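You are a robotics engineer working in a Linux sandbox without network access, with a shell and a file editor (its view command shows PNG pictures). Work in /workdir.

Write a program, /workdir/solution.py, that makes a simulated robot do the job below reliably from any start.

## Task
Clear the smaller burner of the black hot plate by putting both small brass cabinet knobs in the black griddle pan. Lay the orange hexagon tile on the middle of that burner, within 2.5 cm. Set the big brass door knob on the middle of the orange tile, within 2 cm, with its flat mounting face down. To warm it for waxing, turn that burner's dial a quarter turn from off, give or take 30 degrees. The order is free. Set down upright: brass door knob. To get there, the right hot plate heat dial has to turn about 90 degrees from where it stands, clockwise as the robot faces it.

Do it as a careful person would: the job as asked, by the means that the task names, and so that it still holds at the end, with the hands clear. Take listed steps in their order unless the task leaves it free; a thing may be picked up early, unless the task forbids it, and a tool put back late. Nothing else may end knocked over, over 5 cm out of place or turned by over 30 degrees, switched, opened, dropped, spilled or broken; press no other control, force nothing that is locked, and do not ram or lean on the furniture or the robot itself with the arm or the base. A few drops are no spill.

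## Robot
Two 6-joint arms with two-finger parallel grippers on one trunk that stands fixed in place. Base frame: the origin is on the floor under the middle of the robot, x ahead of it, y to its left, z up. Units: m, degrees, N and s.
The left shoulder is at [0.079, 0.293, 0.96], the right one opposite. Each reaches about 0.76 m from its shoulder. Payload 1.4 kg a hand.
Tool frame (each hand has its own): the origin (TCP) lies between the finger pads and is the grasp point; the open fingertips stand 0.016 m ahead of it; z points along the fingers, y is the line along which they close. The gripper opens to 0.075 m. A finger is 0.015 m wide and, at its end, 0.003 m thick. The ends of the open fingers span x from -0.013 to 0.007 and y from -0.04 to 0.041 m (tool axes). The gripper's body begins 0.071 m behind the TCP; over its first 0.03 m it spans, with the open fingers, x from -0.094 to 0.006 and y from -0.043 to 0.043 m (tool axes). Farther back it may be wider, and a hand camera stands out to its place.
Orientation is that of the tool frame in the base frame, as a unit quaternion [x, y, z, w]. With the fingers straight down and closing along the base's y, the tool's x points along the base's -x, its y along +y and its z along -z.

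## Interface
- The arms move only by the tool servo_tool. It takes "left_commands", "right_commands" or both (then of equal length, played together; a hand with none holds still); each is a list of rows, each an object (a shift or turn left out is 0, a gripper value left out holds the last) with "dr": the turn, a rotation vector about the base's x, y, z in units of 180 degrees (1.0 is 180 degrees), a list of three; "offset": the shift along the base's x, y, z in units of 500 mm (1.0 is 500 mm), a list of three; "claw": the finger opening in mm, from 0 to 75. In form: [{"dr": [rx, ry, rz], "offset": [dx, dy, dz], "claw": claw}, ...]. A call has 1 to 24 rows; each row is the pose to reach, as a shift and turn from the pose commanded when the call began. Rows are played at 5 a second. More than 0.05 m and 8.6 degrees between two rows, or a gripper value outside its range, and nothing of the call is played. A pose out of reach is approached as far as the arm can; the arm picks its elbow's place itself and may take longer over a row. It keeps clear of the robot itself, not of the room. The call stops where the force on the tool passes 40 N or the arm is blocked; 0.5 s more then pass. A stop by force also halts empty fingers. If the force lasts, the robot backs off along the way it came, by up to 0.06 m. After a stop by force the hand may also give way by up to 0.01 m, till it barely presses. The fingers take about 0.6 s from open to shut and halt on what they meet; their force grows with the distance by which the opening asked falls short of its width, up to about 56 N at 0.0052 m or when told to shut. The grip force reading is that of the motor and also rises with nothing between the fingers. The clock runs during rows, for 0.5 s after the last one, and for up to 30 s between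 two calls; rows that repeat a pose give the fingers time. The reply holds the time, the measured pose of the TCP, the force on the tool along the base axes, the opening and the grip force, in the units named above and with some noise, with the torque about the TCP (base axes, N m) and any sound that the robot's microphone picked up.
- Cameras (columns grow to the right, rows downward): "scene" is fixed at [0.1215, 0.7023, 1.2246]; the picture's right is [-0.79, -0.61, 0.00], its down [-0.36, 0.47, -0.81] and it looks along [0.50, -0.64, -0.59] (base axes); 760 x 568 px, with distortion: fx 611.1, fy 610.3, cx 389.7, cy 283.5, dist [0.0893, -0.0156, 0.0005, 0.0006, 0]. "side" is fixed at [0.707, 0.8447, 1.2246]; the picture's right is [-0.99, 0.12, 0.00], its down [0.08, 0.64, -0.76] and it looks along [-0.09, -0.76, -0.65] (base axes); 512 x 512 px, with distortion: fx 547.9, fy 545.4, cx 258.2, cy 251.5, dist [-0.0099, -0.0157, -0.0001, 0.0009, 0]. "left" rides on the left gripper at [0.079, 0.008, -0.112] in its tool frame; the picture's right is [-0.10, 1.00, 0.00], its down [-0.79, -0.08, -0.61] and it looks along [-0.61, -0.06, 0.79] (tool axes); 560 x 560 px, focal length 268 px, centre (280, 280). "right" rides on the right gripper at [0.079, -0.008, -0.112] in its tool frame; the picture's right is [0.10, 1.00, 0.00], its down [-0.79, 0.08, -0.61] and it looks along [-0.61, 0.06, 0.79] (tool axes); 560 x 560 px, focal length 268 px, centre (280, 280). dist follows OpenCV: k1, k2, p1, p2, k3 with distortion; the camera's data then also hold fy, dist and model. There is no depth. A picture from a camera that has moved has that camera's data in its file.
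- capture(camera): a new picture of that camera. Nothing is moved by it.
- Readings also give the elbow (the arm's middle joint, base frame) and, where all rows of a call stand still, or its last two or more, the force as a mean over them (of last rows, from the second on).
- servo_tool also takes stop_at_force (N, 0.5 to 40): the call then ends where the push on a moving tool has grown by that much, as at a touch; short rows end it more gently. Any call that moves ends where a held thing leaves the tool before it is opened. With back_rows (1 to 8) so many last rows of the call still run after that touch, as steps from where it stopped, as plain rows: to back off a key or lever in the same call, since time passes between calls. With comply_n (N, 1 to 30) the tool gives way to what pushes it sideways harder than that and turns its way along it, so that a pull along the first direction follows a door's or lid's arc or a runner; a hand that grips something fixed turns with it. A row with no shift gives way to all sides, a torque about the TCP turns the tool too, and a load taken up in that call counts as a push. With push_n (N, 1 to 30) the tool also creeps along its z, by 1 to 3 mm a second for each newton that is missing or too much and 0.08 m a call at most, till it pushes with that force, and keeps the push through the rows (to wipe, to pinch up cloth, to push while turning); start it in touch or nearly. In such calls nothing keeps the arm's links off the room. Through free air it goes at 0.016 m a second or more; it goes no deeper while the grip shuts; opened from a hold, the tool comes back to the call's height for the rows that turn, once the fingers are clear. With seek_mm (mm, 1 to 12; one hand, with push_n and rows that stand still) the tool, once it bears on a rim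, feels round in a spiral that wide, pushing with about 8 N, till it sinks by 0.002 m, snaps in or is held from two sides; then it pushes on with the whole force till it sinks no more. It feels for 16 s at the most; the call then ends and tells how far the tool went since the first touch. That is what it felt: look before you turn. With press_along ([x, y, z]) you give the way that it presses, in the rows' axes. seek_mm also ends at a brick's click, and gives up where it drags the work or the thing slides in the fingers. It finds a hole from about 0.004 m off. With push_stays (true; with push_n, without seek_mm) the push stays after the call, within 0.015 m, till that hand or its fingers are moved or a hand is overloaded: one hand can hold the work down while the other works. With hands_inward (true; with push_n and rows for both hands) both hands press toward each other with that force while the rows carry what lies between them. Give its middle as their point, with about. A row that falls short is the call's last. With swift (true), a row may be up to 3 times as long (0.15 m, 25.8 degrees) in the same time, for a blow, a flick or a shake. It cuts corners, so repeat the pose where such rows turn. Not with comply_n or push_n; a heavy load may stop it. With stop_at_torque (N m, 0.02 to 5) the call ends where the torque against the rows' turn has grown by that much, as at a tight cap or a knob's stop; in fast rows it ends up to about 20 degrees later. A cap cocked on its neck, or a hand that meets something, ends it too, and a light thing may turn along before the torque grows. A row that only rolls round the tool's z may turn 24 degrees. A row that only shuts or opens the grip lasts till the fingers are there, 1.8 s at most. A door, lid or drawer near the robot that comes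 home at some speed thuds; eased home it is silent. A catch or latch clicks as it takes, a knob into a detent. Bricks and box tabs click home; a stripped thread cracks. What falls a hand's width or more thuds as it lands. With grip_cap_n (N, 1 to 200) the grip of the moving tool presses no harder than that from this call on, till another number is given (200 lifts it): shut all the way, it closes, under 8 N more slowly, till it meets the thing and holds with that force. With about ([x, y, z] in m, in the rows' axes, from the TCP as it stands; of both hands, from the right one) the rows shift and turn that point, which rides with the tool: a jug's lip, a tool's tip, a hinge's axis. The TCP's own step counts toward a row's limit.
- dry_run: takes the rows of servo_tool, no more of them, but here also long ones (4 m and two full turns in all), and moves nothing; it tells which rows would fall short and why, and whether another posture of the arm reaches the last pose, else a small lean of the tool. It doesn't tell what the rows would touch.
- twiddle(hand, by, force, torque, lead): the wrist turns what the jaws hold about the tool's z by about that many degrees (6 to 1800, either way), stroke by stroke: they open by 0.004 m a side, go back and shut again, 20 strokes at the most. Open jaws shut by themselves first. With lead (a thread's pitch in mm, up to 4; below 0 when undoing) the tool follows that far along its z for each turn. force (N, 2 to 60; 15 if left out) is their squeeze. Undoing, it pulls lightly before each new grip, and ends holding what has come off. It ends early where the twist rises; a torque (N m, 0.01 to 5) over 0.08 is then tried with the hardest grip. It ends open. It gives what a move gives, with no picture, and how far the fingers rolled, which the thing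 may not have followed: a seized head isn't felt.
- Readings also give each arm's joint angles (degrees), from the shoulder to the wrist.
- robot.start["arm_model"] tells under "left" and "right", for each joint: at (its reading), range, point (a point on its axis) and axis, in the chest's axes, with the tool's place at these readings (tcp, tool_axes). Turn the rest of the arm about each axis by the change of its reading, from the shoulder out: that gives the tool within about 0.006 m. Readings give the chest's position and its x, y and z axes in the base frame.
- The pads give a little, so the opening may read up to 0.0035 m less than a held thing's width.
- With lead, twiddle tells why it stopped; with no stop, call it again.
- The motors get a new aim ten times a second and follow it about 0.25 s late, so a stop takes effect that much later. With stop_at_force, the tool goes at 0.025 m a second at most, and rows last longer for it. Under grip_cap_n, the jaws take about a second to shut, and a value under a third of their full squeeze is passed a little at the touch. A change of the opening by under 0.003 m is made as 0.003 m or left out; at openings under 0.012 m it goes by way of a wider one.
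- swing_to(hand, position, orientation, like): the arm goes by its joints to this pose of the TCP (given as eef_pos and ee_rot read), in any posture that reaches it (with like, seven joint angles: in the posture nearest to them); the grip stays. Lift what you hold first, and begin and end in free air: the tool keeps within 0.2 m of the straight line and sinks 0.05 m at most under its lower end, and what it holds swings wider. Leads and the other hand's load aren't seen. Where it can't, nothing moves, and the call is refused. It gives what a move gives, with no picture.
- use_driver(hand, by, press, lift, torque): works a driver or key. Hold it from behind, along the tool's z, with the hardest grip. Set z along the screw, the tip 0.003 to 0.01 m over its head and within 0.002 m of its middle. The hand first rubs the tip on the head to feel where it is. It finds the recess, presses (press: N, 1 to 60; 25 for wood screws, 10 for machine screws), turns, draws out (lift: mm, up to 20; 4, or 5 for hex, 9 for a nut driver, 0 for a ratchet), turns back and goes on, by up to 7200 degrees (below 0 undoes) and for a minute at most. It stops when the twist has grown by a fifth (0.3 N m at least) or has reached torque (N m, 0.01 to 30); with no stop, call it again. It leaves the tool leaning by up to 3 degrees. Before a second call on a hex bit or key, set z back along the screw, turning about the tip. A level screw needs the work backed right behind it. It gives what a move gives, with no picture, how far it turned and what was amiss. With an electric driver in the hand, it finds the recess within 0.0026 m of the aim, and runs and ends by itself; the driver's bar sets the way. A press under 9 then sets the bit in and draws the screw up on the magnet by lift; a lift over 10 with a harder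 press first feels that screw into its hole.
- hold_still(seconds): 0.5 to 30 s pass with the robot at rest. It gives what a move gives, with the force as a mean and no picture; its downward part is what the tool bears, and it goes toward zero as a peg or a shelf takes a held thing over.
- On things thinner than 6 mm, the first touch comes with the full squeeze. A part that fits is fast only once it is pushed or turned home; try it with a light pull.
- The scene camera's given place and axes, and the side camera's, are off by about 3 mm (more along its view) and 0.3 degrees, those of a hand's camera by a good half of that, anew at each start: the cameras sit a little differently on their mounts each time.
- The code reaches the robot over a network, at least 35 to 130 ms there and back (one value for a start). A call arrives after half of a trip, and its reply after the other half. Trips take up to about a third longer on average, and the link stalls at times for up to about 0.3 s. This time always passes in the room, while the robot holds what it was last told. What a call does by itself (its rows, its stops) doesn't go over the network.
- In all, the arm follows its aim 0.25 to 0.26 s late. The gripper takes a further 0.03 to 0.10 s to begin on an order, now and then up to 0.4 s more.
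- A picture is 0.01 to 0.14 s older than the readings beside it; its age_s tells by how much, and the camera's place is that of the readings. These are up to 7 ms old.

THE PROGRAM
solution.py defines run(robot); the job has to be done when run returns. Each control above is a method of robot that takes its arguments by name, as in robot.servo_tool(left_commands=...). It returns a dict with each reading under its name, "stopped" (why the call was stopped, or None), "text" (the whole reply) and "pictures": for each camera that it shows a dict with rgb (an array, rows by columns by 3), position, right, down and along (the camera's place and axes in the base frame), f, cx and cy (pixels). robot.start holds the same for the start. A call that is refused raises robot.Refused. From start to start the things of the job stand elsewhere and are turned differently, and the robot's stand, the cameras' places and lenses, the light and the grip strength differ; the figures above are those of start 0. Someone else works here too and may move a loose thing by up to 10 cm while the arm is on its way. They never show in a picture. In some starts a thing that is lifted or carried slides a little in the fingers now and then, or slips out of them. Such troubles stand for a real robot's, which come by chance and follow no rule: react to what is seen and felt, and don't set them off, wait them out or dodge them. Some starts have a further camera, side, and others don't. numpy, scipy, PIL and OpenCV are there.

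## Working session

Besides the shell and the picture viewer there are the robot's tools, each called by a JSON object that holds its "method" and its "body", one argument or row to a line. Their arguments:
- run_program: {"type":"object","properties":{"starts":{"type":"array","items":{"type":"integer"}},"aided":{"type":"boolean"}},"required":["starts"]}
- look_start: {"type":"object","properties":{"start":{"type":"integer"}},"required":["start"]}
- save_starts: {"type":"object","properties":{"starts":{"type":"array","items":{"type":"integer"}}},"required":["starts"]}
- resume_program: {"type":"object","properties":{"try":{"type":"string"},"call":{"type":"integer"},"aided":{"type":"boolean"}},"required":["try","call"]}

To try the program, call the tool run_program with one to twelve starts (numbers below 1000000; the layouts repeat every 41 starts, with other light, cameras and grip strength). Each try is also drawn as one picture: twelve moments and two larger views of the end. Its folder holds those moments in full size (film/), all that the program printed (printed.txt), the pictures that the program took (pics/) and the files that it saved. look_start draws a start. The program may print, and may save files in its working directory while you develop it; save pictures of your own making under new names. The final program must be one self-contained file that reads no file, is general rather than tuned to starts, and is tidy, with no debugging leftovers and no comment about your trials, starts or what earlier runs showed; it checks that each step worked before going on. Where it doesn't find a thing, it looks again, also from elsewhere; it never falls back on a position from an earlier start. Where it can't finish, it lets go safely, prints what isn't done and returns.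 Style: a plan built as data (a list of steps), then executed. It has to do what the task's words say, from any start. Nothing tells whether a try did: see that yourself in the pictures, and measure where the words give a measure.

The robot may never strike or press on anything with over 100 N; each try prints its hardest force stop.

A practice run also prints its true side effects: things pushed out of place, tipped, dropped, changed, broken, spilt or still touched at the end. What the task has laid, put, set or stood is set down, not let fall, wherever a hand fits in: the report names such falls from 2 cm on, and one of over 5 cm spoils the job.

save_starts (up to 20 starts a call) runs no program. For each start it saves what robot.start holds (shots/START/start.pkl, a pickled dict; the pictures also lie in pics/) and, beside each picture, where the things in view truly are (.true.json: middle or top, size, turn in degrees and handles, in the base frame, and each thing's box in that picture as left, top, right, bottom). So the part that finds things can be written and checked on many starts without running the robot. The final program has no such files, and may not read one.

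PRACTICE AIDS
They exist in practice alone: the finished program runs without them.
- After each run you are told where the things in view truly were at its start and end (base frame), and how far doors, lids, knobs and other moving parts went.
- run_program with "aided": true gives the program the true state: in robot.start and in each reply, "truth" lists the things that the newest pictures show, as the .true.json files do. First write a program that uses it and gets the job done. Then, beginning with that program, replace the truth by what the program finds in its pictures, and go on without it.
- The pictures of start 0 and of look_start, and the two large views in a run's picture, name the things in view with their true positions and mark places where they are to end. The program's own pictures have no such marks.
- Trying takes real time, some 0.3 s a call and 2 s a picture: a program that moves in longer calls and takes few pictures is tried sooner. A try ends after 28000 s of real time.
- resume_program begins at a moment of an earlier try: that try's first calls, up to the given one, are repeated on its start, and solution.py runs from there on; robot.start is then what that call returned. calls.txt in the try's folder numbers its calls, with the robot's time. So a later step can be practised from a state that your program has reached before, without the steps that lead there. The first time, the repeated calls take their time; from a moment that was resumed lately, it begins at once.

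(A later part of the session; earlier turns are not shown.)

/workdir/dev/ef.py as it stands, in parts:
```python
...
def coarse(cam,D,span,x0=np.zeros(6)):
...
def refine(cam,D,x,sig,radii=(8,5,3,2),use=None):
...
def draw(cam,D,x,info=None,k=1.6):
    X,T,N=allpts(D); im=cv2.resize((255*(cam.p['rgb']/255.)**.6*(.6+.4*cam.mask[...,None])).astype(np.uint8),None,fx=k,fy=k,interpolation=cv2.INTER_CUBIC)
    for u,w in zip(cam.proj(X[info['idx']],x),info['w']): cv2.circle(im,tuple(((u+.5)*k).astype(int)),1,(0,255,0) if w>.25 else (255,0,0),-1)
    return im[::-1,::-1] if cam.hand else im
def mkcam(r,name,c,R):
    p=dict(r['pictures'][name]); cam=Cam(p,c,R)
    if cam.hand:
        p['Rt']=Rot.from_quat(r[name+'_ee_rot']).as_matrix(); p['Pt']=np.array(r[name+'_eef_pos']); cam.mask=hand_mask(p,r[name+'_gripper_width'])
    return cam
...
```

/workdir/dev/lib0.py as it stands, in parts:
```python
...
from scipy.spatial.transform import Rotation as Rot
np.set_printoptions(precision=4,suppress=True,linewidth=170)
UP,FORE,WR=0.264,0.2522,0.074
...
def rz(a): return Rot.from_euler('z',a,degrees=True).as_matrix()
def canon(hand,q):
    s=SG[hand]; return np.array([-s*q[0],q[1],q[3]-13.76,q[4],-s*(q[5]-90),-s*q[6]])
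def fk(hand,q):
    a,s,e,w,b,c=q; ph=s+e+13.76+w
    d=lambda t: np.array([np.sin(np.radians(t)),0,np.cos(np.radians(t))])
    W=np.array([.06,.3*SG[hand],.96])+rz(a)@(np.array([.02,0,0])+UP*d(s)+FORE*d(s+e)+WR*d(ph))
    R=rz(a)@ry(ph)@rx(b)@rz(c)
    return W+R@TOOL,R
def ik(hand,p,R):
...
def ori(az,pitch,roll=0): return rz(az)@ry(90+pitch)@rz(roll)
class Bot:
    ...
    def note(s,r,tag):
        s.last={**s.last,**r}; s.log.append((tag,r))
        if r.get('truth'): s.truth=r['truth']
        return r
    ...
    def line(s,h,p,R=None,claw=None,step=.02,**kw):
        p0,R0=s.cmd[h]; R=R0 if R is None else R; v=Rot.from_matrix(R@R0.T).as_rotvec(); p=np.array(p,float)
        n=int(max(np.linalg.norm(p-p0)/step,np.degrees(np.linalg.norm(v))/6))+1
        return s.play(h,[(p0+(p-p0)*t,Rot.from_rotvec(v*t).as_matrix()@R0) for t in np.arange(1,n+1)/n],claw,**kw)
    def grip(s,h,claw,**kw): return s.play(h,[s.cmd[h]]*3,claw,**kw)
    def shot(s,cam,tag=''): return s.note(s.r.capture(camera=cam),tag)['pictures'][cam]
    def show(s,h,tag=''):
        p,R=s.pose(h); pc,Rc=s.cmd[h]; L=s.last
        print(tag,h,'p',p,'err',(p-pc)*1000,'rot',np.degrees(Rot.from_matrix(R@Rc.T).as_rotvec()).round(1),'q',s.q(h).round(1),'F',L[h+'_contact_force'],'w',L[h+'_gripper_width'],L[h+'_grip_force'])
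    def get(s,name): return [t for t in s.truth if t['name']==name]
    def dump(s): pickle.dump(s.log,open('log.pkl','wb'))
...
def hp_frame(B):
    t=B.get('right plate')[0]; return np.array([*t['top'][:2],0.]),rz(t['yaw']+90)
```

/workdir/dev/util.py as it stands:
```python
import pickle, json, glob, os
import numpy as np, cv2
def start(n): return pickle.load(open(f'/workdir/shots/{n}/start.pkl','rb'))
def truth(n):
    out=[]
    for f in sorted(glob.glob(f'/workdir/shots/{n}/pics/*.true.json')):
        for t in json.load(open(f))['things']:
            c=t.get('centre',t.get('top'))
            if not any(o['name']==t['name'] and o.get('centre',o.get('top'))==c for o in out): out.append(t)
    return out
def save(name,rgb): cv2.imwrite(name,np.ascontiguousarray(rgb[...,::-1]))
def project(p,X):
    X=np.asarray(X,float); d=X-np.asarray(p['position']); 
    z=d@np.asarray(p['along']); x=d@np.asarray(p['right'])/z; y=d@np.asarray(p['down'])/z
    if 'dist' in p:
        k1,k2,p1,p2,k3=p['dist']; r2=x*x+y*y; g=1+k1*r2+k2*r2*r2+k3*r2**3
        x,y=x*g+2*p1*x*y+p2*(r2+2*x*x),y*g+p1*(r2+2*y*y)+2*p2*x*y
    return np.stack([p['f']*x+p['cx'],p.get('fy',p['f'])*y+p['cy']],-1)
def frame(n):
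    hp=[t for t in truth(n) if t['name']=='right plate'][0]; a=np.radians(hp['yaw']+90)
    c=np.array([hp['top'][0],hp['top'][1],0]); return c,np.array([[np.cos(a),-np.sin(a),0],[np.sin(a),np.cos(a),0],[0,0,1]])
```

{"method": "run_program", "body": {
  "starts": [2,10],
  "aided": true
}}

```text
start 2: the program ran to its end; ended at 96 s after 88 calls; force stops 0; side effects: none; picture: runs/005_start2/film.png
truly, at the start (base frame, m): cabinet knob middle [0.54, -0.02, 0.527], turned 180.0 degrees; griddle pan middle [0.636, 0.167, 0.537], turned -30.0 degrees; cabinet knob middle [0.6, 0.0, 0.527], turned 180.0 degrees; hexagon floor tile middle [0.45, -0.27, 0.493], turned 180.0 degrees; right plate top [0.59, -0.035, 0.515], turned -90.0 degrees; brass door knob middle [0.579, -0.294, 0.472], turned 31.0 degrees; right hot plate heat dial middle [0.449, -0.035, 0.479], turned to 210.0 degrees (shut 210.0, open 0.0); soda cup middle [0.48, -0.525, 0.815], turned 180.0 degrees; left hot plate heat dial middle [0.449, 0.215, 0.479], turned to 210.0 degrees (shut 210.0, open 0.0); finish nail box middle [0.45, -0.27, 0.465], turned 180.0 degrees; takeout box middle [0.65, -0.56, 0.77], turned -90.0 degrees; hot plate middle [0.585, 0.09, 0.477], turned -90.0 degrees
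truly, at the end (base frame, m): cabinet knob middle [0.62, -0.057, 0.527], turned 176.0 degrees; griddle pan middle [0.636, 0.167, 0.537], turned -30.0 degrees; cabinet knob middle [0.6, 0.0, 0.527], turned 180.0 degrees; hexagon floor tile middle [0.45, -0.27, 0.493], turned 180.0 degrees; right plate top [0.59, -0.035, 0.515], turned -90.0 degrees; brass door knob middle [0.579, -0.294, 0.472], turned 31.0 degrees; right hot plate heat dial middle [0.449, -0.035, 0.479], turned to 210.0 degrees (shut 210.0, open 0.0); soda cup middle [0.48, -0.525, 0.815], turned 180.0 degrees; finish nail box middle [0.45, -0.27, 0.465], turned 180.0 degrees; hot plate middle [0.585, 0.09, 0.477], turned -90.0 degrees; microwave door middle [0.398, -0.664, 0.591], turned to 0.0 degrees (shut 0.0, open 100.0); takeout box middle [0.65, -0.56, 0.77], turned -90.0 degrees
truly, parts that move: right hot plate heat dial turns from 210 (shut) to 0 (open) degrees: 210 at the start, 210 to 210 on the way, 210 at the end; left hot plate heat dial turns from 210 (shut) to 0 (open) degrees: 210 at the start, 210 to 210 on the way, 210 at the end; microwave door turns from 0 (shut) to 100 (open) degrees: 0 at the start, 0 to 0 on the way, 0 at the end
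.1
 right p [ 0.5434 -0.1665  0.6908] err [-4.4187  2.8205 -8.2585] rot [-0.3  1.1  0.1] q [18.4 60.3 70.7 10.2 10.6  6.3] F [4.6, 2.7, -2.6] w 0.0199 0.1
park right p [ 0.2714 -0.3767  0.8561] err [ 2.1951 -0.5556  0.4005] rot [-0.4  0.   0.1] q [-19.7   5.2 114.6  44.9   0.4   0.2] F [5.0, -0.1, -0.6] w 0.0199 0.0
 left p [ 0.3647 -0.0255  0.649 ] err [-1.7803  1.21    3.3491] rot [-0.   0.1 -0.1] q [-46.6  61.7  78.4   8.8  -3.9 -18.1] F [-2.0, 3.3, 2.3] w 0.0199 0.0
 left p [0.4863 0.0248 0.6884] err [-0.3296 -0.1212  1.2232] rot [ 0.3 -0.1  0.5] q [-31.5  61.4  68.4  11.2   3.6  -2.3] F [-2.7, 0.4, -0.1] w 0.0199 0.1
 left p [ 0.3696 -0.1346  0.6384] err [ 2.1663 -0.4104  4.3432] rot [-0.1 -0.1  0.3] q [-54.1  71.2  63.5   1.4   5.7  16.1] F [-2.9, 3.9, 2.2] w 0.0199 0.1
 left p [ 0.5127 -0.0628  0.6146] err [ 0.2925 -2.8891  5.3499] rot [-0.4 -0.6 -0.5] q [-36.2  82.2  47.6   1.5   1.9 -26.5] F [-2.8, 2.8, 2.4] w 0.0199 0.1
 left p [0.4649 0.0094 0.6312] err [-1.6162 -1.8713 -4.2008] rot [-0.   0.2 -0.3] q [-34.2  69.3  67.6   7.5  -5.5 -41.6] F [3.1, -3.1, -3.2] w 0.0199 0.0
 left p [ 0.3872 -0.088   0.6336] err [ 0.2438 -1.1229  5.772 ] rot [-0.6  0.2  0.2] q [-54.7  70.7  65.8   4.1 -11.1  14.7] F [-1.6, 2.9, 2.7] w 0.0199 0.0
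 left p [ 0.4916 -0.0084  0.6524] err [ -4.7154   3.1943 -10.183 ] rot [0.6 0.4 0.2] q [-37.6  68.9  63.8   7.2   4.   43.5] F [-0.1, 0.1, -2.2] w 0.0199 0.0
 left p [0.3843 0.0637 0.6874] err [-6.0008  1.6453 -3.5967] rot [ 0.4  0.6 -0.6] q [-34.8  49.4  93.6   5.9   3.1  -0. ] F [2.3, -1.6, -1.7] w 0.0199 0.0
 left p [ 0.5289 -0.0749  0.628 ] err [ 1.8455 -0.5972  2.8863] rot [-0.2 -0.1 -0.3] q [-40.9  82.   46.9  -1.2 -16.9 -36.1] F [-4.3, 4.9, 3.4] w 0.0199 0.0
 left p [0.4252 0.0075 0.5947] err [-5.4742  2.3028 -8.4781] rot [0.3 0.6 0.2] q [-38.3  70.9  79.  -11.2   1.5   0.9] F [2.5, -3.0, -4.0] w 0.0199 0.0
 left p [ 0.3729 -0.1282  0.6702] err [0.9948 1.1733 2.7538] rot [-0.4  0.1  0.2] q [-54.5  81.3  28.6  43.4   1.6  14.2] F [-0.5, 1.9, 1.1] w 0.0199 0.2
 left p [0.355  0.058  0.6613] err [-3.8028  2.2839 -3.5013] rot [ 0.4  0.6 -0.4] q [-41.4  50.8 102.6  -7.9  -6.7  -7.9] F [1.9, -3.9, -3.0] w 0.0199 0.0
 left p [ 0.3524 -0.1392  0.6888] err [ 3.9269 -0.8984  7.8373] rot [-0.6 -0.2  0.5] q [-60.2  60.   78.5  -8.8  -4.8  29.4] F [-1.3, 3.6, 2.1] w 0.0199 0.1
 left p [ 0.3799 -0.0614  0.6229] err [ 1.3116 -3.9758  5.6197] rot [-0.6 -0.4 -0.4] q [-47.3  66.   85.  -16.9  -6.1 -39.2] F [0.2, 0.1, 1.7] w 0.0199 0.1

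start 10: the program ran to its end; ended at 89 s after 88 calls; force stops 0; side effects: none; picture: runs/005_start10/film.png
truly, at the start (base frame, m): cabinet knob middle [0.54, 0.03, 0.527], turned 180.0 degrees; griddle pan middle [0.636, 0.217, 0.537], turned -30.0 degrees; cabinet knob middle [0.6, 0.05, 0.527], turned 180.0 degrees; hexagon floor tile middle [0.45, -0.22, 0.493], turned 180.0 degrees; right plate top [0.59, 0.015, 0.515], turned -90.0 degrees; brass door knob middle [0.579, -0.286, 0.472], turned 13.0 degrees; right hot plate heat dial middle [0.449, 0.015, 0.479], turned to 210.0 degrees (shut 210.0, open 0.0); soda cup middle [0.48, -0.475, 0.815], turned 180.0 degrees; finish nail box middle [0.45, -0.22, 0.465], turned 180.0 degrees; left hot plate heat dial middle [0.449, 0.265, 0.479], turned to 210.0 degrees (shut 210.0, open 0.0); hot plate middle [0.585, 0.14, 0.477], turned -90.0 degrees
truly, at the end (base frame, m): cabinet knob middle [0.54, 0.03, 0.527], turned 180.0 degrees; griddle pan middle [0.636, 0.217, 0.537], turned -30.0 degrees; cabinet knob middle [0.6, 0.05, 0.527], turned 180.0 degrees; hexagon floor tile middle [0.45, -0.22, 0.493], turned 180.0 degrees; right plate top [0.59, 0.015, 0.515], turned -90.0 degrees; brass door knob middle [0.579, -0.286, 0.472], turned 13.0 degrees; right hot plate heat dial middle [0.449, 0.015, 0.479], turned to 210.0 degrees (shut 210.0, open 0.0); soda cup middle [0.48, -0.475, 0.815], turned 180.0 degrees; finish nail box middle [0.45, -0.22, 0.465], turned 180.0 degrees; hot plate middle [0.585, 0.14, 0.477], turned -90.0 degrees; microwave door middle [0.398, -0.614, 0.591], turned to 0.0 degrees (shut 0.0, open 100.0); takeout box middle [0.65, -0.51, 0.77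], turned -90.0 degrees; takeout box middle [0.52, -0.69, 0.76], turned -90.0 degrees
truly, parts that move: right hot plate heat dial turns from 210 (shut) to 0 (open) degrees: 210 at the start, 210 to 210 on the way, 210 at the end; left hot plate heat dial turns from 210 (shut) to 0 (open) degrees: 210 at the start, 210 to 210 on the way, 210 at the end; microwave door turns from 0 (shut) to 100 (open) degrees: 0 at the start, 0 to 0 on the way, 0 at the end
.0] w 0.0198 0.0
 right p [ 0.5185 -0.0896  0.6546] err [5.6657 0.757  7.0493] rot [ 0.4 -0.5  0.6] q [28.3 64.7 74.  -1.2 16.6 22.1] F [0.1, 0.2, 1.6] w 0.0198 0.1
park right p [ 0.2722 -0.3757  0.8542] err [ 2.9951  0.4444 -1.4995] rot [-0.2  0.1  0.2] q [-19.5   5.7 114.6  44.7   0.2   0.3] F [2.9, -0.9, -0.2] w 0.0198 0.1
 left p [0.3659 0.0243 0.6478] err [-0.5803  1.01    2.1491] rot [-0.2  0.4 -0.1] q [-41.6  57.5  89.3   2.2  -3.6 -18. ] F [-1.4, 2.8, 2.3] w 0.0201 0.1
 left p [0.5571 0.0223 0.7016] err [ 0.2699 -0.7338  4.3671] rot [-0.  -0.9  0.3] q [-27.   77.6  30.2  36.1   3.8 -13.6] F [-7.9, 3.2, 1.7] w 0.0201 0.1
 left p [0.4824 0.0765 0.6812] err [-4.2296  1.5788 -5.9768] rot [0.6 0.9 0.3] q [-26.4  58.2  77.6   6.3   3.8  -2.1] F [3.5, -2.3, -2.3] w 0.0201 0.0
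 left p [ 0.37   -0.0874  0.6402] err [ 2.5663 -3.2104  6.1432] rot [-0.6 -0.3  0.7] q [-50.8  65.1  78.3  -7.8   5.7  15.6] F [0.1, -0.7, 2.5] w 0.0201 0.1
 left p [ 0.514  -0.0137  0.6156] err [ 1.5925 -3.7891  6.3499] rot [-0.3 -0.8 -0.5] q [-32.   76.6  61.1  -6.3   2.  -26.3] F [-3.4, 2.4, 3.7] w 0.0201 0.0
 left p [0.4629 0.0613 0.6309] err [-3.6162  0.0287 -4.5008] rot [-0.1  0.2 -0.7] q [-29.   65.1  78.4   0.9  -5.2 -41. ] F [2.3, -1.7, -2.6] w 0.0201 0.2
 left p [ 0.5851 -0.0402  0.642 ] err [ 3.8581 -5.6091  6.5719] rot [-1.  -0.5  0.1] q [-36.6  94.8  13.3  22.4 -14.2  -1.8] F [-8.2, 6.6, 4.4] w 0.0201 0.0
 left p [ 0.3855 -0.0314  0.6222] err [-1.4562  5.4771 -5.628 ] rot [1.  0.7 0.5] q [-51.1  67.3  78.2  -3.2 -11.9  14.4] F [1.8, -1.3, -2.2] w 0.0201 0.0
 left p [0.4927 0.0425 0.6532] err [-3.6154  4.0943 -9.383 ] rot [0.7 1.  0.6] q [-32.8  64.6  73.8   1.9   4.1  43.4] F [-0.2, 0.1, -1.6] w 0.0201 0.0
 left p [0.3869 0.1115 0.6868] err [-3.4008 -0.5547 -4.1967] rot [ 0.   0.6 -0.7] q [-28.5  46.5 100.9   1.3   3.3   0.1] F [2.5, -1.3, -2.9] w 0.0201 0.1
 left p [ 0.4389 -0.012   0.6084] err [ 3.5268 -2.9507  6.3933] rot [-1.  -0.4 -0.3] q [-37.9  86.9  32.2  40.3   0.7 -14.9] F [-6.1, 4.7, 2.9] w 0.0201 0.0
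 left p [ 0.5196 -0.0224  0.616 ] err [-7.4545  1.9028 -9.1137] rot [ 0.6  0.9 -0.2] q [-37.5  77.2  61.4  -9.4 -17.2 -36.5] F [3.9, -3.8, -4.4] w 0.0201 0.0
 left p [0.4254 0.0579 0.5965] err [-5.2742  2.7028 -6.6781] rot [0.7 0.6 0.2] q [-33.1  67.7  88.1 -16.9   1.4   1.1] F [1.5, -1.3, -4.1] w 0.0201 0.2
 left p [ 0.3715 -0.0793  0.6717] err [-0.4052  0.0733  4.2538] rot [-0.7 -0.1  0.3] q [-51.3  69.   54.3  29.6   1.6  13.9] F [-3.5, 4.2, 1.7] w 0.0201 0.0
```

```bash
cd /workdir/dev; cat > an2.py <<'E'
from ef import *
from lib0 import fk,canon,rz
import sys
D=pickle.load(open('dim.pkl','rb'))
def fitlog(run,n):
    log=pickle.load(open(f'../runs/{run}/log.pkl','rb')); last=dict(start(n)); c,R=frame(n); out={'left':[],'right':[]}; prevq={}
    for tag,r in log:
        for h in out:
            if h+'_joint angles' in r and r[h+'_joint angles']!=last[h+'_joint angles'] and np.abs(np.array(r[h+'_joint angles'])-last[h+'_joint angles']).max()>3: prevq[h]=canon(h,last[h+'_joint angles'])
        last={**last,**r}
        for h in r.get('pictures',{}):
            if h not in out: continue
            cam=mkcam(last,h,c,R); x=coarse(cam,D,7); x,I=refine(cam,D,x,SH)
            out[h].append(dict(cam=cam,x=x,I=I,q=canon(h,last[h+'_joint angles']),dq=canon(h,last[h+'_joint angles'])-prevq[h],c=c,R=R))
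    return out
def jac(h,v):
    q=v['q']; p,Rt=fk(h,q); cl=Rt.T@(v['cam'].p['position']-v['cam'].p['Pt']); J=[]
    for e in np.eye(6):
        p2,R2=fk(h,q+.01*e); J.append(np.r_[v['R'].T@(p2+R2@cl-p-Rt@cl),v['R'].T@Rot.from_matrix(R2@Rt.T).as_rotvec()]/.01)
    return np.array(J).T
if __name__=='__main__':
  for run,n in (('005_start2',2),('005_start10',10)):
    out=fitlog(run,n)
    for h,V in out.items():
        print(run,h)
        S=np.r_[[1e3]*3,[57.3]*3]; A=[];b=[]
        for v in V:
            J=jac(h,v); v['J']=J; C=v['I']['cov']+np.diag((np.r_[[.0005]*3,[.002]*3])**2); L=np.linalg.cholesky(np.linalg.inv(C)).T; A.append(L@J); b.append(L@v['x'])
        d=np.linalg.lstsq(np.vstack(A),np.concatenate(b),rcond=None)[0]; print('offsets',d)
        for v in V:
            x=v['x']; lever=v['R'].T@(v['cam'].p['Pt']-v['cam'].p['position']); tcp=x[:3]+np.cross(x[3:],lever); r=x-v['J']@d; rt=r[:3]+np.cross(r[3:],lever)
            print(v['q'].round(0),'w%.2f'%v['I']['w'].mean(),'tcp',(tcp*1e3).round(1),'rot',(x[3:]*57.3).round(1),'res tcp',(rt*1e3).round(1),'rot',(r[3:]*57.3).round(1),'sd',(np.sqrt(np.diag(v['I']['cov']))[:3]*1e3).round(1), np.sign(v['dq']).astype(int))
    pickle.dump({h:[{k:v[k] for k in ('x','q','dq','J','R')}|{'cov':v['I']['cov']} for v in V] for h,V in out.items()},open(f'cal{n}.pkl','wb'))
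    o=[draw(v['cam'],D,v['x'],v['I'],.85) for v in out['right'][:6]+out['left'][:6]]
    save('c1.png',np.vstack([np.hstack(o[i:i+4]) for i in (0,4,8)]))
E
python3 - <<'E'
import re
s=open('/workdir/dev/lib0.py').read().replace('linewidth=170','linewidth=250'); open('/workdir/dev/lib0.py','w').write(s)
E
python3 an2.py
```

```text
005_start2 left
offsets [ 0.9374  1.1336 -2.3237  3.0297  0.593   2.4892]
[-47.  62.  78.   9.  -4. -18.] w0.41 tcp [-1.2  4.4 -2.5] rot [ 2.3 -1.  -1.3] res tcp [-5.3 -2.  -0.2] rot [ 0.7 -2.2  0.3] sd [0.7 1.3 1.9] [-1  1 -1 -1 -1 -1]
[-32.  61.  68.  11.   4.  -2.] w0.79 tcp [ 4.6  5.9 -2.7] rot [ 1.2  1.3 -1.7] res tcp [ 1.5 -2.1 -0.1] rot [-0.2  0.2 -0.1] sd [0.6 0.7 0.6] [ 1 -1 -1  1  1  1]
[-54.  71.  64.   1.   6.  16.] w0.75 tcp [ 7.4  8.3 -5.1] rot [ 1.9  0.5 -1.4] res tcp [ 1.1  2.  -1.3] rot [0.2 0.2 0.1] sd [0.6 0.7 0.9] [-1  1 -1 -1  1  1]
[-36.  82.  48.   2.   2. -26.] w0.73 tcp [ 2.7  8.2 -5.6] rot [ 1.5  0.9 -1.4] res tcp [-0.2 -1.5 -0.7] rot [-0.3 -0.   0.1] sd [0.9 0.9 0.7] [ 1  1 -1  1 -1 -1]
[-34.  69.  68.   8.  -6. -42.] w0.43 tcp [ 0.8 13.3 10.4] rot [ 1.7  2.6 -1.5] res tcp [-1.1  5.1 13.8] rot [0.2 1.1 0. ] sd [0.6 1.3 1.2] [ 1 -1  1  1 -1 -1]
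[-55.  71.  66.   4. -11.  15.] w0.33 tcp [ 1.2 -2.  -6.1] rot [ 5.5 -1.  -1.2] res tcp [-4.5 -8.6 -2.9] rot [ 3.3 -1.9  0.3] sd [1.  1.3 1.6] [-1  1 -1 -1 -1  1]
[-38.  69.  64.   7.   4.  44.] w0.68 tcp [ 3.8  5.  -4.1] rot [ 1.4  1.3 -1.6] res tcp [-0.5 -2.2 -0.8] rot [-0.1  0.3 -0.1] sd [0.8 0.9 0.5] [ 1 -1 -1  1  1  1]
[-35.  49.  94.   6.   3.  -0.] w0.74 tcp [ 4.3  4.6 -1.7] rot [ 0.9  1.3 -1.7] res tcp [ 0.5 -1.   0.1] rot [-0.2  0.  -0.1] sd [0.6 1.2 1. ] [ 1 -1  1 -1 -1 -1]
[-41.  82.  47.  -1. -17. -36.] w0.79 tcp [ 3.6 10.8 -6.7] rot [ 2.1  1.1 -1.4] res tcp [ 0.5  0.9 -1.1] rot [-0.4 -0.1 -0.2] sd [2.4 0.9 1.5] [-1  1 -1 -1 -1 -1]
[-38.  71.  79. -11.   2.   1.] w0.62 tcp [ 4.7  6.1 -4.5] rot [ 1.4  1.1 -1.7] res tcp [ 0.7 -0.8  0.2] rot [-0.2  0.1 -0.2] sd [0.3 1.1 0.7] [ 1 -1  1 -1  1  1]
[-54.  81.  29.  43.   2.  14.] w0.72 tcp [ 7.6  7.5 -4.9] rot [ 1.6  1.  -1.4] res tcp [ 3.3 -1.6 -4.3] rot [ 0.2 -0.   0.2] sd [0.7 0.9 1. ] [-1  1 -1  1  1  1]
[-41.  51. 103.  -8.  -7.  -8.] w0.72 tcp [ 4.8  4.  -3.7] rot [ 1.2  1.3 -1.8] res tcp [ 0.7 -1.  -0.6] rot [-0.4 -0.1 -0.2] sd [0.5 1.4 1. ] [ 1 -1  1 -1 -1 -1]
[-60.  60.  79.  -9.  -5.  29.] w0.82 tcp [ 8.   6.9 -5.5] rot [ 2.4  0.4 -1.4] res tcp [ 0.6  2.6 -1.2] rot [ 0.1  0.3 -0. ] sd [0.7 0.7 1.1] [-1  1 -1 -1  1  1]
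[-47.  66.  85. -17.  -6. -39.] w0.73 tcp [ 6.6  7.  -6.9] rot [ 1.7  1.  -1.8] res tcp [ 1.9  0.8 -1. ] rot [-0.4  0.1 -0.3] sd [0.4 0.6 0.6] [ 1  1  1 -1 -1 -1]
005_start2 right
offsets [-0.8543  1.627  -2.736   3.4031 -0.9454 -1.5632]
[ 39.  76.  57.   6. -14. -31.] w0.64 tcp [  6.5 -18.   -5.5] rot [-1.3  2.6  0.7] res tcp [  5.1 -11.    1. ] rot [-0.2  1.  -0.2] sd [0.7 3.4 0.7] [ 1  1 -1 -1 -1 -1]
[24. 81. 28. 44.  6. 30.] w0.82 tcp [ 0.2 -4.6 -3.4] rot [-0.5  2.5  0.9] res tcp [4.6 4.2 0.1] rot [0.  0.1 0. ] sd [0.7 0.5 0.8] [-1  1 -1  1  1  1]
[ 42.  64.  90. -23.   3.  -4.] w0.69 tcp [  4.5 -10.8  -9.9] rot [-1.8  1.9  1. ] res tcp [ 1.7 -5.9 -1.1] rot [-0.1  0.3  0.1] sd [0.4 2.2 0.9] [ 1 -1  1 -1 -1 -1]
[ 26.  44. 112. -13.   4.  47.] w0.81 tcp [ 0.3 -4.5 -4.9] rot [-0.9  2.2  1.2] res tcp [-1.1 -1.1  1. ] rot [-0.  -0.1  0.2] sd [0.4 0.6 0.7] [-1 -1  1  1  1  1]
[28. 75. 50.  5.  7. 48.] w0.87 tcp [ 3.3 -8.9 -8.6] rot [-1.3  2.3  1. ] res tcp [ 3.9 -0.6 -0.3] rot [-0.   0.2 -0. ] sd [1.1 1.1 1.3] [ 1  1 -1  1  1  1]
[16. 57. 85.  7. -6. 14.] w0.66 tcp [-0.1 -2.3 -2.9] rot [-0.2  2.2  0.9] res tcp [0.1 2.8 1.4] rot [-0.1  0.1  0. ] sd [0.4 0.5 0.8] [-1 -1  1  1 -1 -1]
[ 38.  53. 102.  -4.   7.  51.] w0.76 tcp [  3.3 -10.1  -6.3] rot [-1.4  2.1  0.7] res tcp [ 2.3 -6.4 -0.9] rot [-0.2 -0.1 -0.2] sd [0.5 0.7 0.9] [ 1 -1  1 -1  1  1]
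[21. 53. 83.  7. -1. 18.] w0.79 tcp [ 0.2 -3.2 -3.5] rot [-0.7  2.3  1. ] res tcp [-0.2  2.4  1.4] rot [-0.1  0.1  0. ] sd [0.5 0.4 0.8] [-1 -1 -1  1 -1 -1]
[ 40.  53.  97. -16. -12.   6.] w0.76 tcp [ 3.6 -9.7 -8.1] rot [-1.5  1.7  0.9] res tcp [ 0.2 -5.8 -1.3] rot [-0.3  0.2 -0. ] sd [0.5 2.5 1.3] [ 1  1  1 -1 -1 -1]
[ 24.  45.  98.  14.  -3. -22.] w0.71 tcp [-0. -5. -1.] rot [0.2 2.4 0.9] res tcp [-1.3 -1.6  1.3] rot [0.4 0.1 0. ] sd [0.7 1.7 0.9] [-1 -1  1  1  1 -1]
[ 21.  49.  97.   9.  -2. -27.] w0.72 tcp [-0.  -3.4 -1.8] rot [0.1 2.3 0.9] res tcp [-1.   0.3  1.7] rot [ 0.3 -0.   0. ] sd [0.5 1.1 0.8] [-1  1 -1 -1  1 -1]
[ 35.  48. 103. -16. -18. -28.] w0.76 tcp [  2.6 -10.1  -7. ] rot [-1.3  1.9  0.8] res tcp [-1.  -6.9 -0.6] rot [-0.3  0.4 -0.1] sd [0.7 2.4 1.1] [ 1 -1  1 -1 -1 -1]
[22. 77. 38. 36.  7. 59.] w0.79 tcp [ 0.2 -4.5 -3.8] rot [-0.4  2.5  1. ] res tcp [4.1 3.6 0.8] rot [0.1 0.  0.1] sd [0.8 0.6 0.7] [-1  1 -1  1  1  1]
[18. 60. 71. 10. 11.  6.] w0.78 tcp [ 2.  -6.3 -8. ] rot [-0.2  2.6  1.3] res tcp [ 2.9  0.2 -2.4] rot [0.4 0.1 0.4] sd [1.3 1.2 1.2] [-1 -1  1 -1  1 -1]
005_start10 left
offsets [ 0.5095  1.063  -1.9056  2.7681 -0.2841  4.5452]
[-42.  58.  89.   2.  -4. -18.] w0.80 tcp [ 4.6  9.7 -4.5] rot [ 2.5  0.4 -3.6] res tcp [ 2.   1.5 -1.2] rot [-0.2 -0.2  0.1] sd [0.4 1.  0.9] [-1  1 -1 -1 -1 -1]
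[-27.  78.  30.  36.   4. -14.] w0.81 tcp [ 1.1  7.9 -3.6] rot [ 2.3  0.6 -3.6] res tcp [ 2.4 -3.2  0. ] rot [-0.2  0.1  0. ] sd [0.8 0.7 0.7] [ 1  1 -1  1  1  1]
[-26.  58.  78.   6.   4.  -2.] w0.79 tcp [ 1.8  7.1 -3.4] rot [ 2.4  0.6 -3.7] res tcp [ 0.4 -1.7  0.4] rot [-0.3  0.1 -0.2] sd [0.6 0.7 0.6] [ 1 -1  1 -1  0  1]
[-51.  65.  78.  -8.   6.  16.] w0.76 tcp [ 7.8 11.4 -6.7] rot [ 2.9 -0.9 -3.2] res tcp [ 2.1  4.7 -1.8] rot [0.1 0.1 0.1] sd [0.6 0.7 0.9] [-1  1  1 -1  1  1]
[-32.  77.  61.  -6.   2. -26.] w0.56 tcp [-2.1 -2.1 -6.5] rot [ 3.7 -0.  -2.2] res tcp [ -3.  -12.    0.3] rot [ 0.4 -0.   0.8] sd [1.1 1.6 1.3] [ 1  1 -1  1 -1 -1]
[-29.  65.  78.   1.  -5. -41.] w0.30 tcp [-2.5 15.7  7.5] rot [ 3.3  1.7 -5. ] res tcp [-1.8  6.6 12.4] rot [ 0.4  0.6 -1.4] sd [0.8 1.5 1.4] [ 1 -1  1  1 -1 -1]
[-37.  95.  13.  22. -14.  -2.] w0.85 tcp [ 0.9 12.8 -4.8] rot [ 3.7  0.9 -3. ] res tcp [ 1.2  0.4 -0.8] rot [-0.3  0.1 -0.1] sd [2.6 1.1 2.4] [-1  1 -1  1 -1  1]
[-51.  67.  78.  -3. -12.  14.] w0.40 tcp [ 2.6  3.9 -6.4] rot [ 6.5 -1.  -3.1] res tcp [-2.  -3.5 -3.3] rot [ 3.  -1.2  0.3] sd [0.9 1.2 1.9] [-1 -1  1 -1  1  1]
[-33.  65.  74.   2.   4.  43.] w0.71 tcp [ 3.8  7.1 -4. ] rot [ 2.5  0.3 -3.5] res tcp [ 0.3  0.  -0.4] rot [-0.3  0.2 -0.1] sd [0.7 1.  0.5] [ 1 -1 -1  1  1  1]
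[-28.  46. 101.   1.   3.   0.] w0.81 tcp [ 2.3  6.5 -2. ] rot [ 2.   0.6 -3.8] res tcp [-0.1 -0.9  0.8] rot [-0.3 -0.1 -0.1] sd [0.5 1.  0.9] [ 1 -1  1 -1 -1 -1]
[-38.  87.  32.  40.   1. -15.] w0.79 tcp [ 4.9 11.9 -2.8] rot [ 1.7  0.8 -3.6] res tcp [ 5.1  0.9 -1.4] rot [-0.1 -0.2  0.4] sd [0.5 0.7 0.5] [-1  1 -1  1 -1 -1]
[-38.  77.  61.  -9. -17. -36.] w0.68 tcp [-18.6   5.7 -12.6] rot [ 4.5 -0.6 -2.1] res tcp [-19.2  -4.5  -5.9] rot [ 0.2 -1.4  0.6] sd [3.1 1.2 1.6] [ 1 -1  1 -1 -1 -1]
[-33.  68.  88. -17.   1.   1.] w0.68 tcp [ 2.8  8.6 -4.6] rot [ 2.6  0.2 -3.6] res tcp [0.4 0.3 0.8] rot [-0.3  0.  -0.2] sd [0.3 0.9 0.6] [ 1 -1  1 -1  1  1]
[-51.  69.  54.  30.   2.  14.] w0.82 tcp [ 7.1 10.2 -4.9] rot [ 2.4  0.1 -3.6] res tcp [ 2.7  2.  -3. ] rot [0.2 0.  0.2] sd [0.7 0.9 0.9] [-1  1 -1  1  1  1]
005_start10 right
offsets [-0.0004 -0.1664  0.6327 -0.4071 -0.0372 -1.3315]
[ 43.  84.  37.  17. -14. -31.] w0.66 tcp [  3.4 -12.6  -0.1] rot [-0.1  0.1  0.9] res tcp [  3.5 -11.5   0.9] rot [ 0.1  0.7 -0.3] sd [0.8 2.9 0.7] [ 1  1 -1 -1 -1 -1]
[ 46.  68.  79. -16.   2.  -5.] w0.71 tcp [-0.6 -4.9 -3.2] rot [-0.5 -0.4  1.2] res tcp [ 0.3 -2.7 -2.7] rot [0.1 0.  0.1] sd [0.4 2.2 0.9] [ 1 -1  1 -1  1  1]
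[ 32.  47. 105.  -9.   4.  48.] w0.75 tcp [-3.4 -0.2 -0.2] rot [-0.5 -0.4  1.4] res tcp [-1.   2.1  0.5] rot [-0.  -0.2  0.2] sd [0.4 0.5 0.7] [-1 -1  1  1  1  1]
[33. 82. 34. 14.  7. 48.] w0.85 tcp [-3.  -2.9 -2.4] rot [-0.9 -0.3  1. ] res tcp [-1.7 -1.4 -0.8] rot [-0.1 -0.  -0.1] sd [0.9 1.9 1. ] [ 1  1 -1  1  1  1]
[22. 60. 78. 11. -6. 14.] w0.67 tcp [-3.3 -1.   0.3] rot [-0.3 -0.4  1.3] res tcp [-1.4  0.7  1.2] rot [ 0.  -0.1  0. ] sd [0.4 0.5 0.7] [-1 -1  1 -1 -1 -1]
[44. 56. 92.  2.  7. 51.] w0.67 tcp [-1.2 -2.7 -1.6] rot [-0.5 -0.3  1.2] res tcp [ 0.8 -0.1 -0.9] rot [-0.1 -0.2 -0.1] sd [0.4 0.7 0.9] [ 1 -1  1 -1  1  1]
[26. 56. 75. 12. -1. 18.] w0.82 tcp [-3.  -0.7  0.7] rot [-0.4 -0.3  1.2] res tcp [-1.3  1.1  1.7] rot [ 0.  -0.1 -0.1] sd [0.5 0.5 0.9] [-1  1 -1  1 -1 -1]
[ 44.  57.  85.  -9. -12.   6.] w0.74 tcp [-0.1 -4.9 -2.4] rot [-0.4 -0.8  1. ] res tcp [ 0.9 -2.7 -1.5] rot [-0.1 -0.2 -0.1] sd [0.6 2.5 1.4] [ 1  1  1 -1 -1 -1]
[ 30.  49.  91.  18.  -4. -23.] w0.73 tcp [-0.5 -2.1  1.3] rot [ 0.4 -0.1  1.3] res tcp [ 0.8 -0.4  2. ] rot [0.5 0.  0. ] sd [0.7 1.5 0.9] [-1 -1  1  1  1 -1]
[ 28.  51.  92.  12.  -2. -28.] w0.77 tcp [-0.8 -1.3  1.7] rot [ 0.3 -0.2  1.4] res tcp [0.5 0.3 2.3] rot [ 0.5 -0.1  0.1] sd [0.6 1.2 0.8] [-1  1  1 -1  1 -1]
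[ 40.  51.  93. -10. -18. -28.] w0.76 tcp [ 1.4 -6.3 -0.7] rot [-0.3 -0.6  1. ] res tcp [ 2.3 -4.5 -0. ] rot [-0.1  0.1 -0.1] sd [0.9 2.4 1.1] [ 1 -1  1 -1 -1  1]
[27. 87. 16. 47.  8. 59.] w0.81 tcp [-4.   0.9  0.8] rot [-0.3  0.1  1.5] res tcp [-2.7  2.   2.3] rot [ 0.1 -0.   0.2] sd [0.8 0.5 0.8] [-1  1 -1  1  1  1]
[23. 63. 64. 13. 10.  6.] w0.73 tcp [-0.3 -6.5 -3.5] rot [-0.1  0.1  1.8] res tcp [ 1.2 -4.9 -2.6] rot [ 0.5 -0.   0.6] sd [1.3 1.4 1.4] [-1 -1  1 -1  1 -1]
[28. 65. 74. -1. 17. 22.] w0.87 tcp [-4.5 -1.8  0.5] rot [-0.5  0.   1.2] res tcp [-2.6  0.1  1.2] rot [ 0.2 -0.1  0. ] sd [1.8 0.7 1.3] [ 1  1  1 -1  1  1]
```

View /workdir/dev/c1.png

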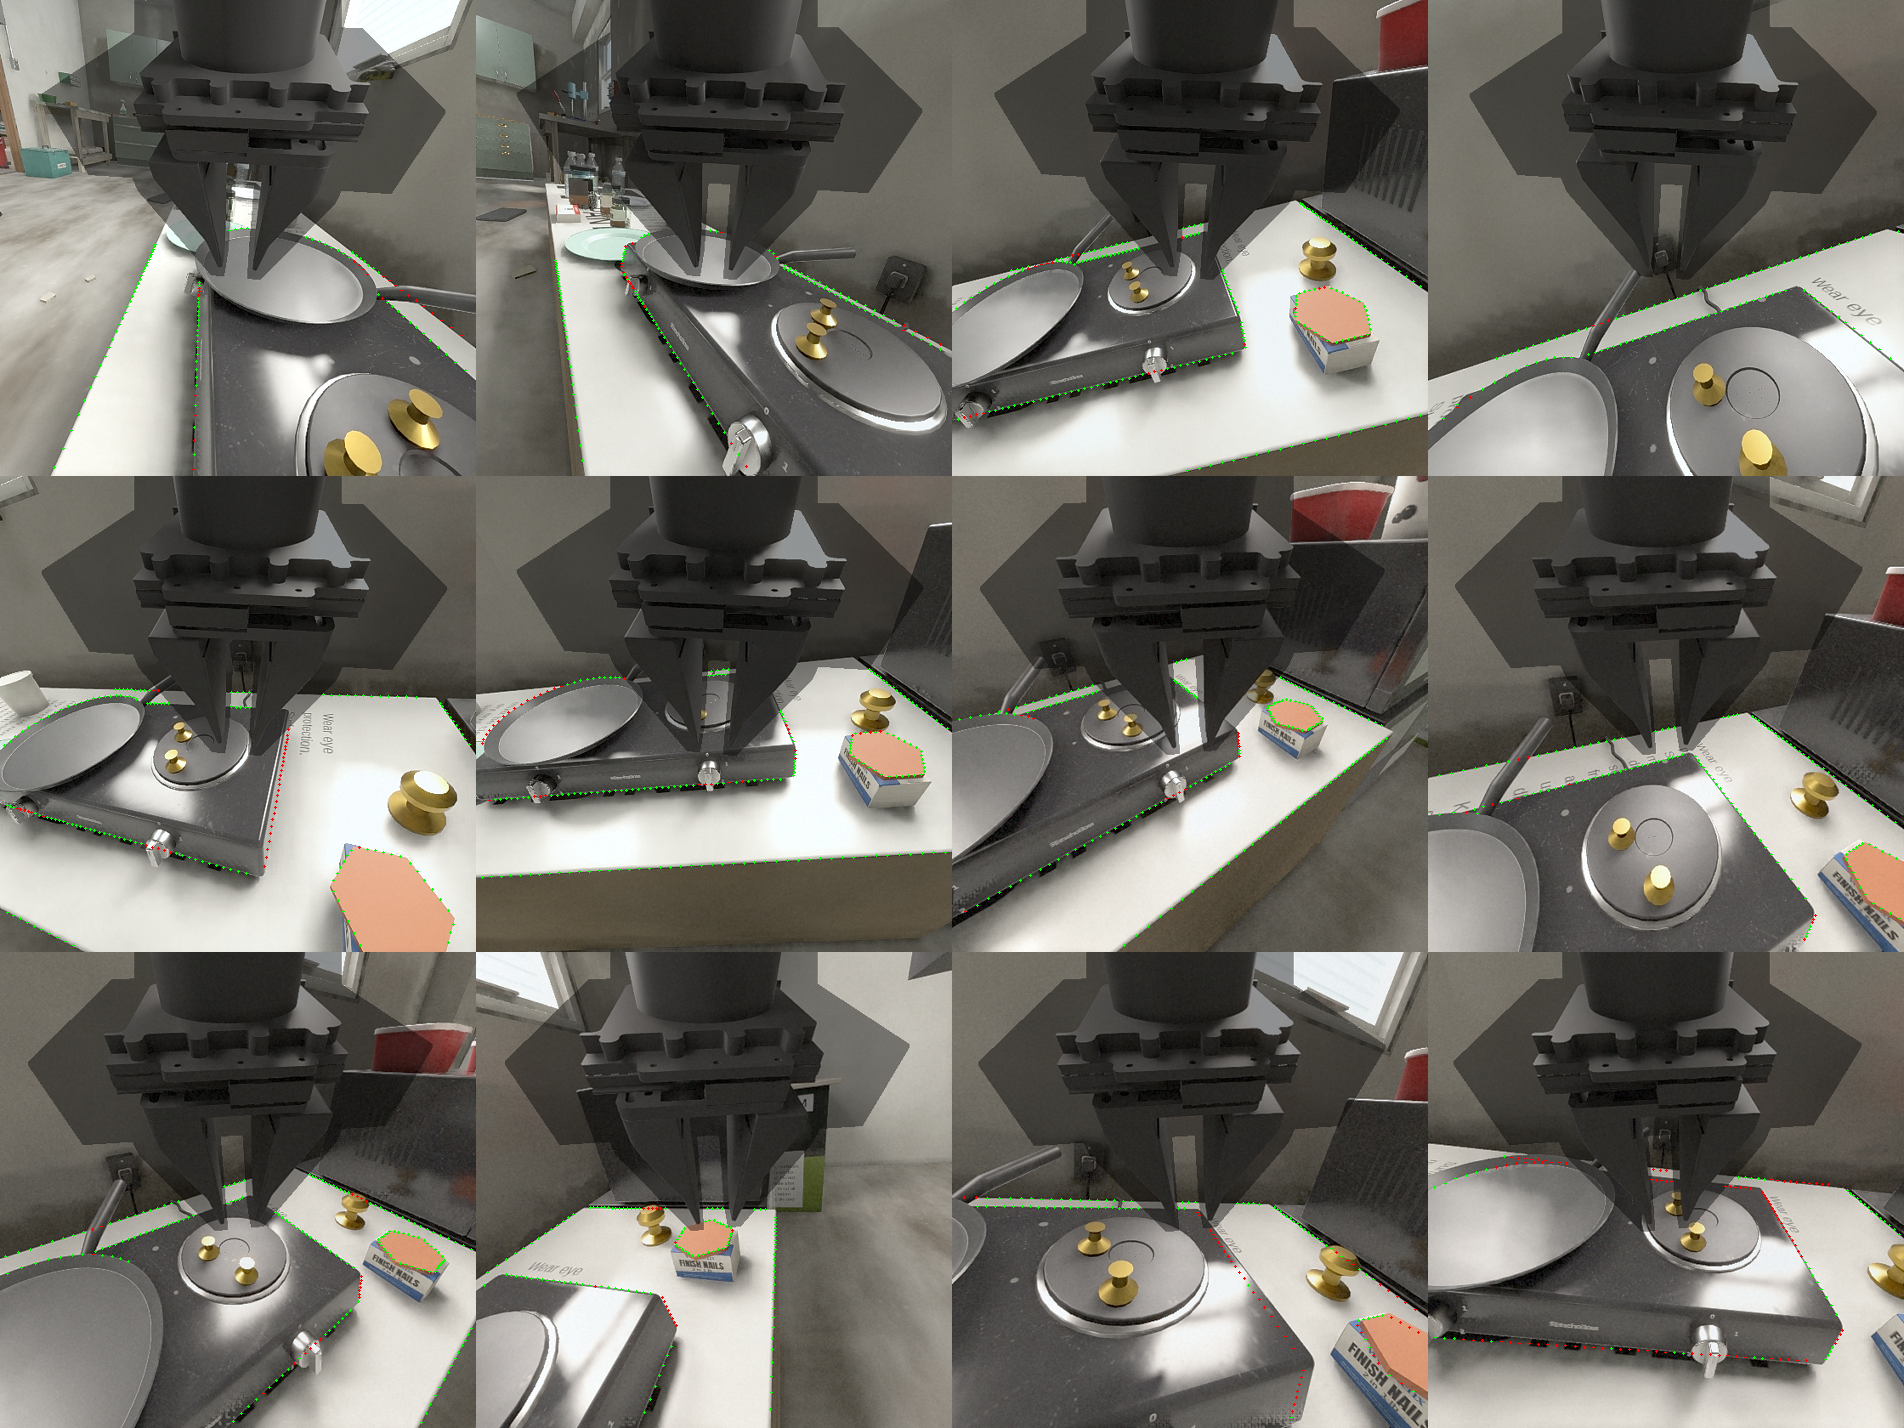

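```bash
cd /workdir/dev; cat > an3.py <<'E'
import pickle,numpy as np
np.set_printoptions(precision=2,suppress=True,linewidth=200)
for n in (2,10):
    for h,V in pickle.load(open(f'cal{n}.pkl','rb')).items():
        w=np.ones(len(V)); 
        for it in range(8):
            A=[];b=[];rs=[]
            for v,k in zip(V,w):
                J=v['J']; J=np.c_[J,J[:,0]*np.sign(v['dq'][0]),J[:,4]*np.sign(v['dq'][4]),J[:,5]*np.sign(v['dq'][5]),J[:,5]*np.sin(np.radians(v['q'][5]))]; C=v['cov']+np.diag((np.r_[[.0004]*3,[.001]*3])**2); L=np.linalg.cholesky(np.linalg.inv(C)).T; A.append(L@J); b.append(L@v['x'])
            d=np.linalg.lstsq(np.vstack([a*k for a,k in zip(A,w)]),np.concatenate([a*k for a,k in zip(b,w)]),rcond=None)[0]
            chi=np.array([np.sum((a@d-c)**2) for a,c in zip(A,b)]); w=1/np.sqrt(1+(chi/15)**2)
        print(n,h,d,chi.round(0))
E
python3 an3.py
cat >> lib0.py <<'E'
def _note(s,r,tag):
    s.last={**s.last,**r}; s.log.append((tag,r))
    if r.get('truth'): s.truth=r['truth']
    return r
OFF={}
def _true(s,h): return fk(h,s.q(h)+OFF[h])
def _reach(s,h,p,R,claw=None,n=3,**kw):
    qt,ok=ik(h,np.array(p),R); qt=qt-OFF[h]
    if not ok: print('unreachable',qt)
    for i in range(n):
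        qc,_=ik(h,*s.cmd[h]); q=s.q(h); e=qt-q
        if i and np.linalg.norm(fk(h,q)[0]-fk(h,qt)[0])<.0007: break
        lag=np.array([.4,.7,.6,.5,.5,.5]); was=qc-q
        new=np.where(abs(e)<.07,qc,qt+np.where((np.sign(was)==np.sign(e))&(i>0),was,lag*np.sign(e)))
        new[2]=max(new[2],5)
        r=s.line(h,*fk(h,new),claw=claw,step=kw.get('step',.02),**{k:v for k,v in kw.items() if k!='step'}); s.log.append(('lag',dict(h=h,q0=q,qc=new,q=s.q(h))))
        if r['stopped']: break
    print('  reached',i,(s.true(h)[0]-p)*1000,s.last[h+'_contact_force'])
Bot.true=_true; Bot.reach=_reach
E
```

```text
2 left [ 1.05  1.35 -2.64  3.04  0.85  2.49 -0.12  0.01 -0.    0.03] [466.   5.  41.   2. 263. 303.  16.   2.  13.   3.  59.   6.  60.  23.]
2 right [-0.72  1.45 -2.7   3.57 -0.85 -1.4  -0.13  0.   -0.07 -0.07] [111. 110.  62.  20.  19.   6. 117.   3.  54.  11.   6.  61.  96.  93.]
10 left [ 0.64  1.1  -1.99  2.72 -0.05  4.56 -0.15 -0.   -0.03 -0.08] [ 12.  35.   3.  94. 216. 534.  13. 417.   5.   4.  88. 216.   6.  62.]
10 right [ 0.1  -0.25  0.55 -0.23  0.07 -1.21 -0.13 -0.09 -0.07  0.04] [ 45.  38.   8.  33.  13.   7.   9.  10.  13.  20.  11.  13. 156.   7.]
```

```bash
cd /workdir/dev; cat > e3.py <<'E'
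def run(robot):
    OFF['right']=np.array([0.1,-0.25,0.55,-0.23,0.07,-1.21]); OFF['left']=np.array([.64,1.1,-1.99,2.72,-.05,4.56])
    B=Bot(robot); c,Rh=hp_frame(B); h='right'
    B.goto('left',[20,5,115,45,0,0])
    def tile():
        B.shot('scene'); t=B.get('hexagon floor tile'); b=B.get('finish nail box')
        print('   TILE',t and (t[0]['centre'],t[0]['yaw'],t[0]['tilt']),b and (b[0]['centre'],b[0]['yaw'])); return t[0]
    for pitch,dz,dx in ((40,0,.018),(40,.003,.018),(60,0,.018)):
        t=tile(); C=np.array(t['centre']); C[2]=.4935; az=(t['yaw']+30)%60-30; R=ori(az,pitch); f=rz(az)[:,0]
        corner=np.array([-.006,0,.016])
        p=C-f*dx+[0,0,dz]-R@corner
        B.goto(h,ik(h,p+[0,0,.06]-.02*f,R)[0],claw=75); B.shot(h)
        B.reach(h,p-.015*f+[0,0,.02],R,n=2); B.reach(h,p-.015*f,R); B.reach(h,p,R); B.shot(h)
        B.grip(h,0,grip_cap_n=25); B.grip(h,0); B.show(h,'gripped'); B.shot(h); tile()
        B.reach(h,p+[0,0,.025],R,n=1); B.show(h,'lifted'); B.shot(h); tile()
        B.note(robot.hold_still(seconds=10),'hold'); B.show(h,'held'); B.shot(h); t=tile()
        if t['tilt']>15 or t['centre'][2]<.5: break
        B.reach(h,p,R,n=2); B.grip(h,75); B.reach(h,p-.015*f+[0,0,.04],R,n=1); tile()
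    B.dump()
E
cat lib0.py e3.py > ../solution.py
```

```text
(no output)
```

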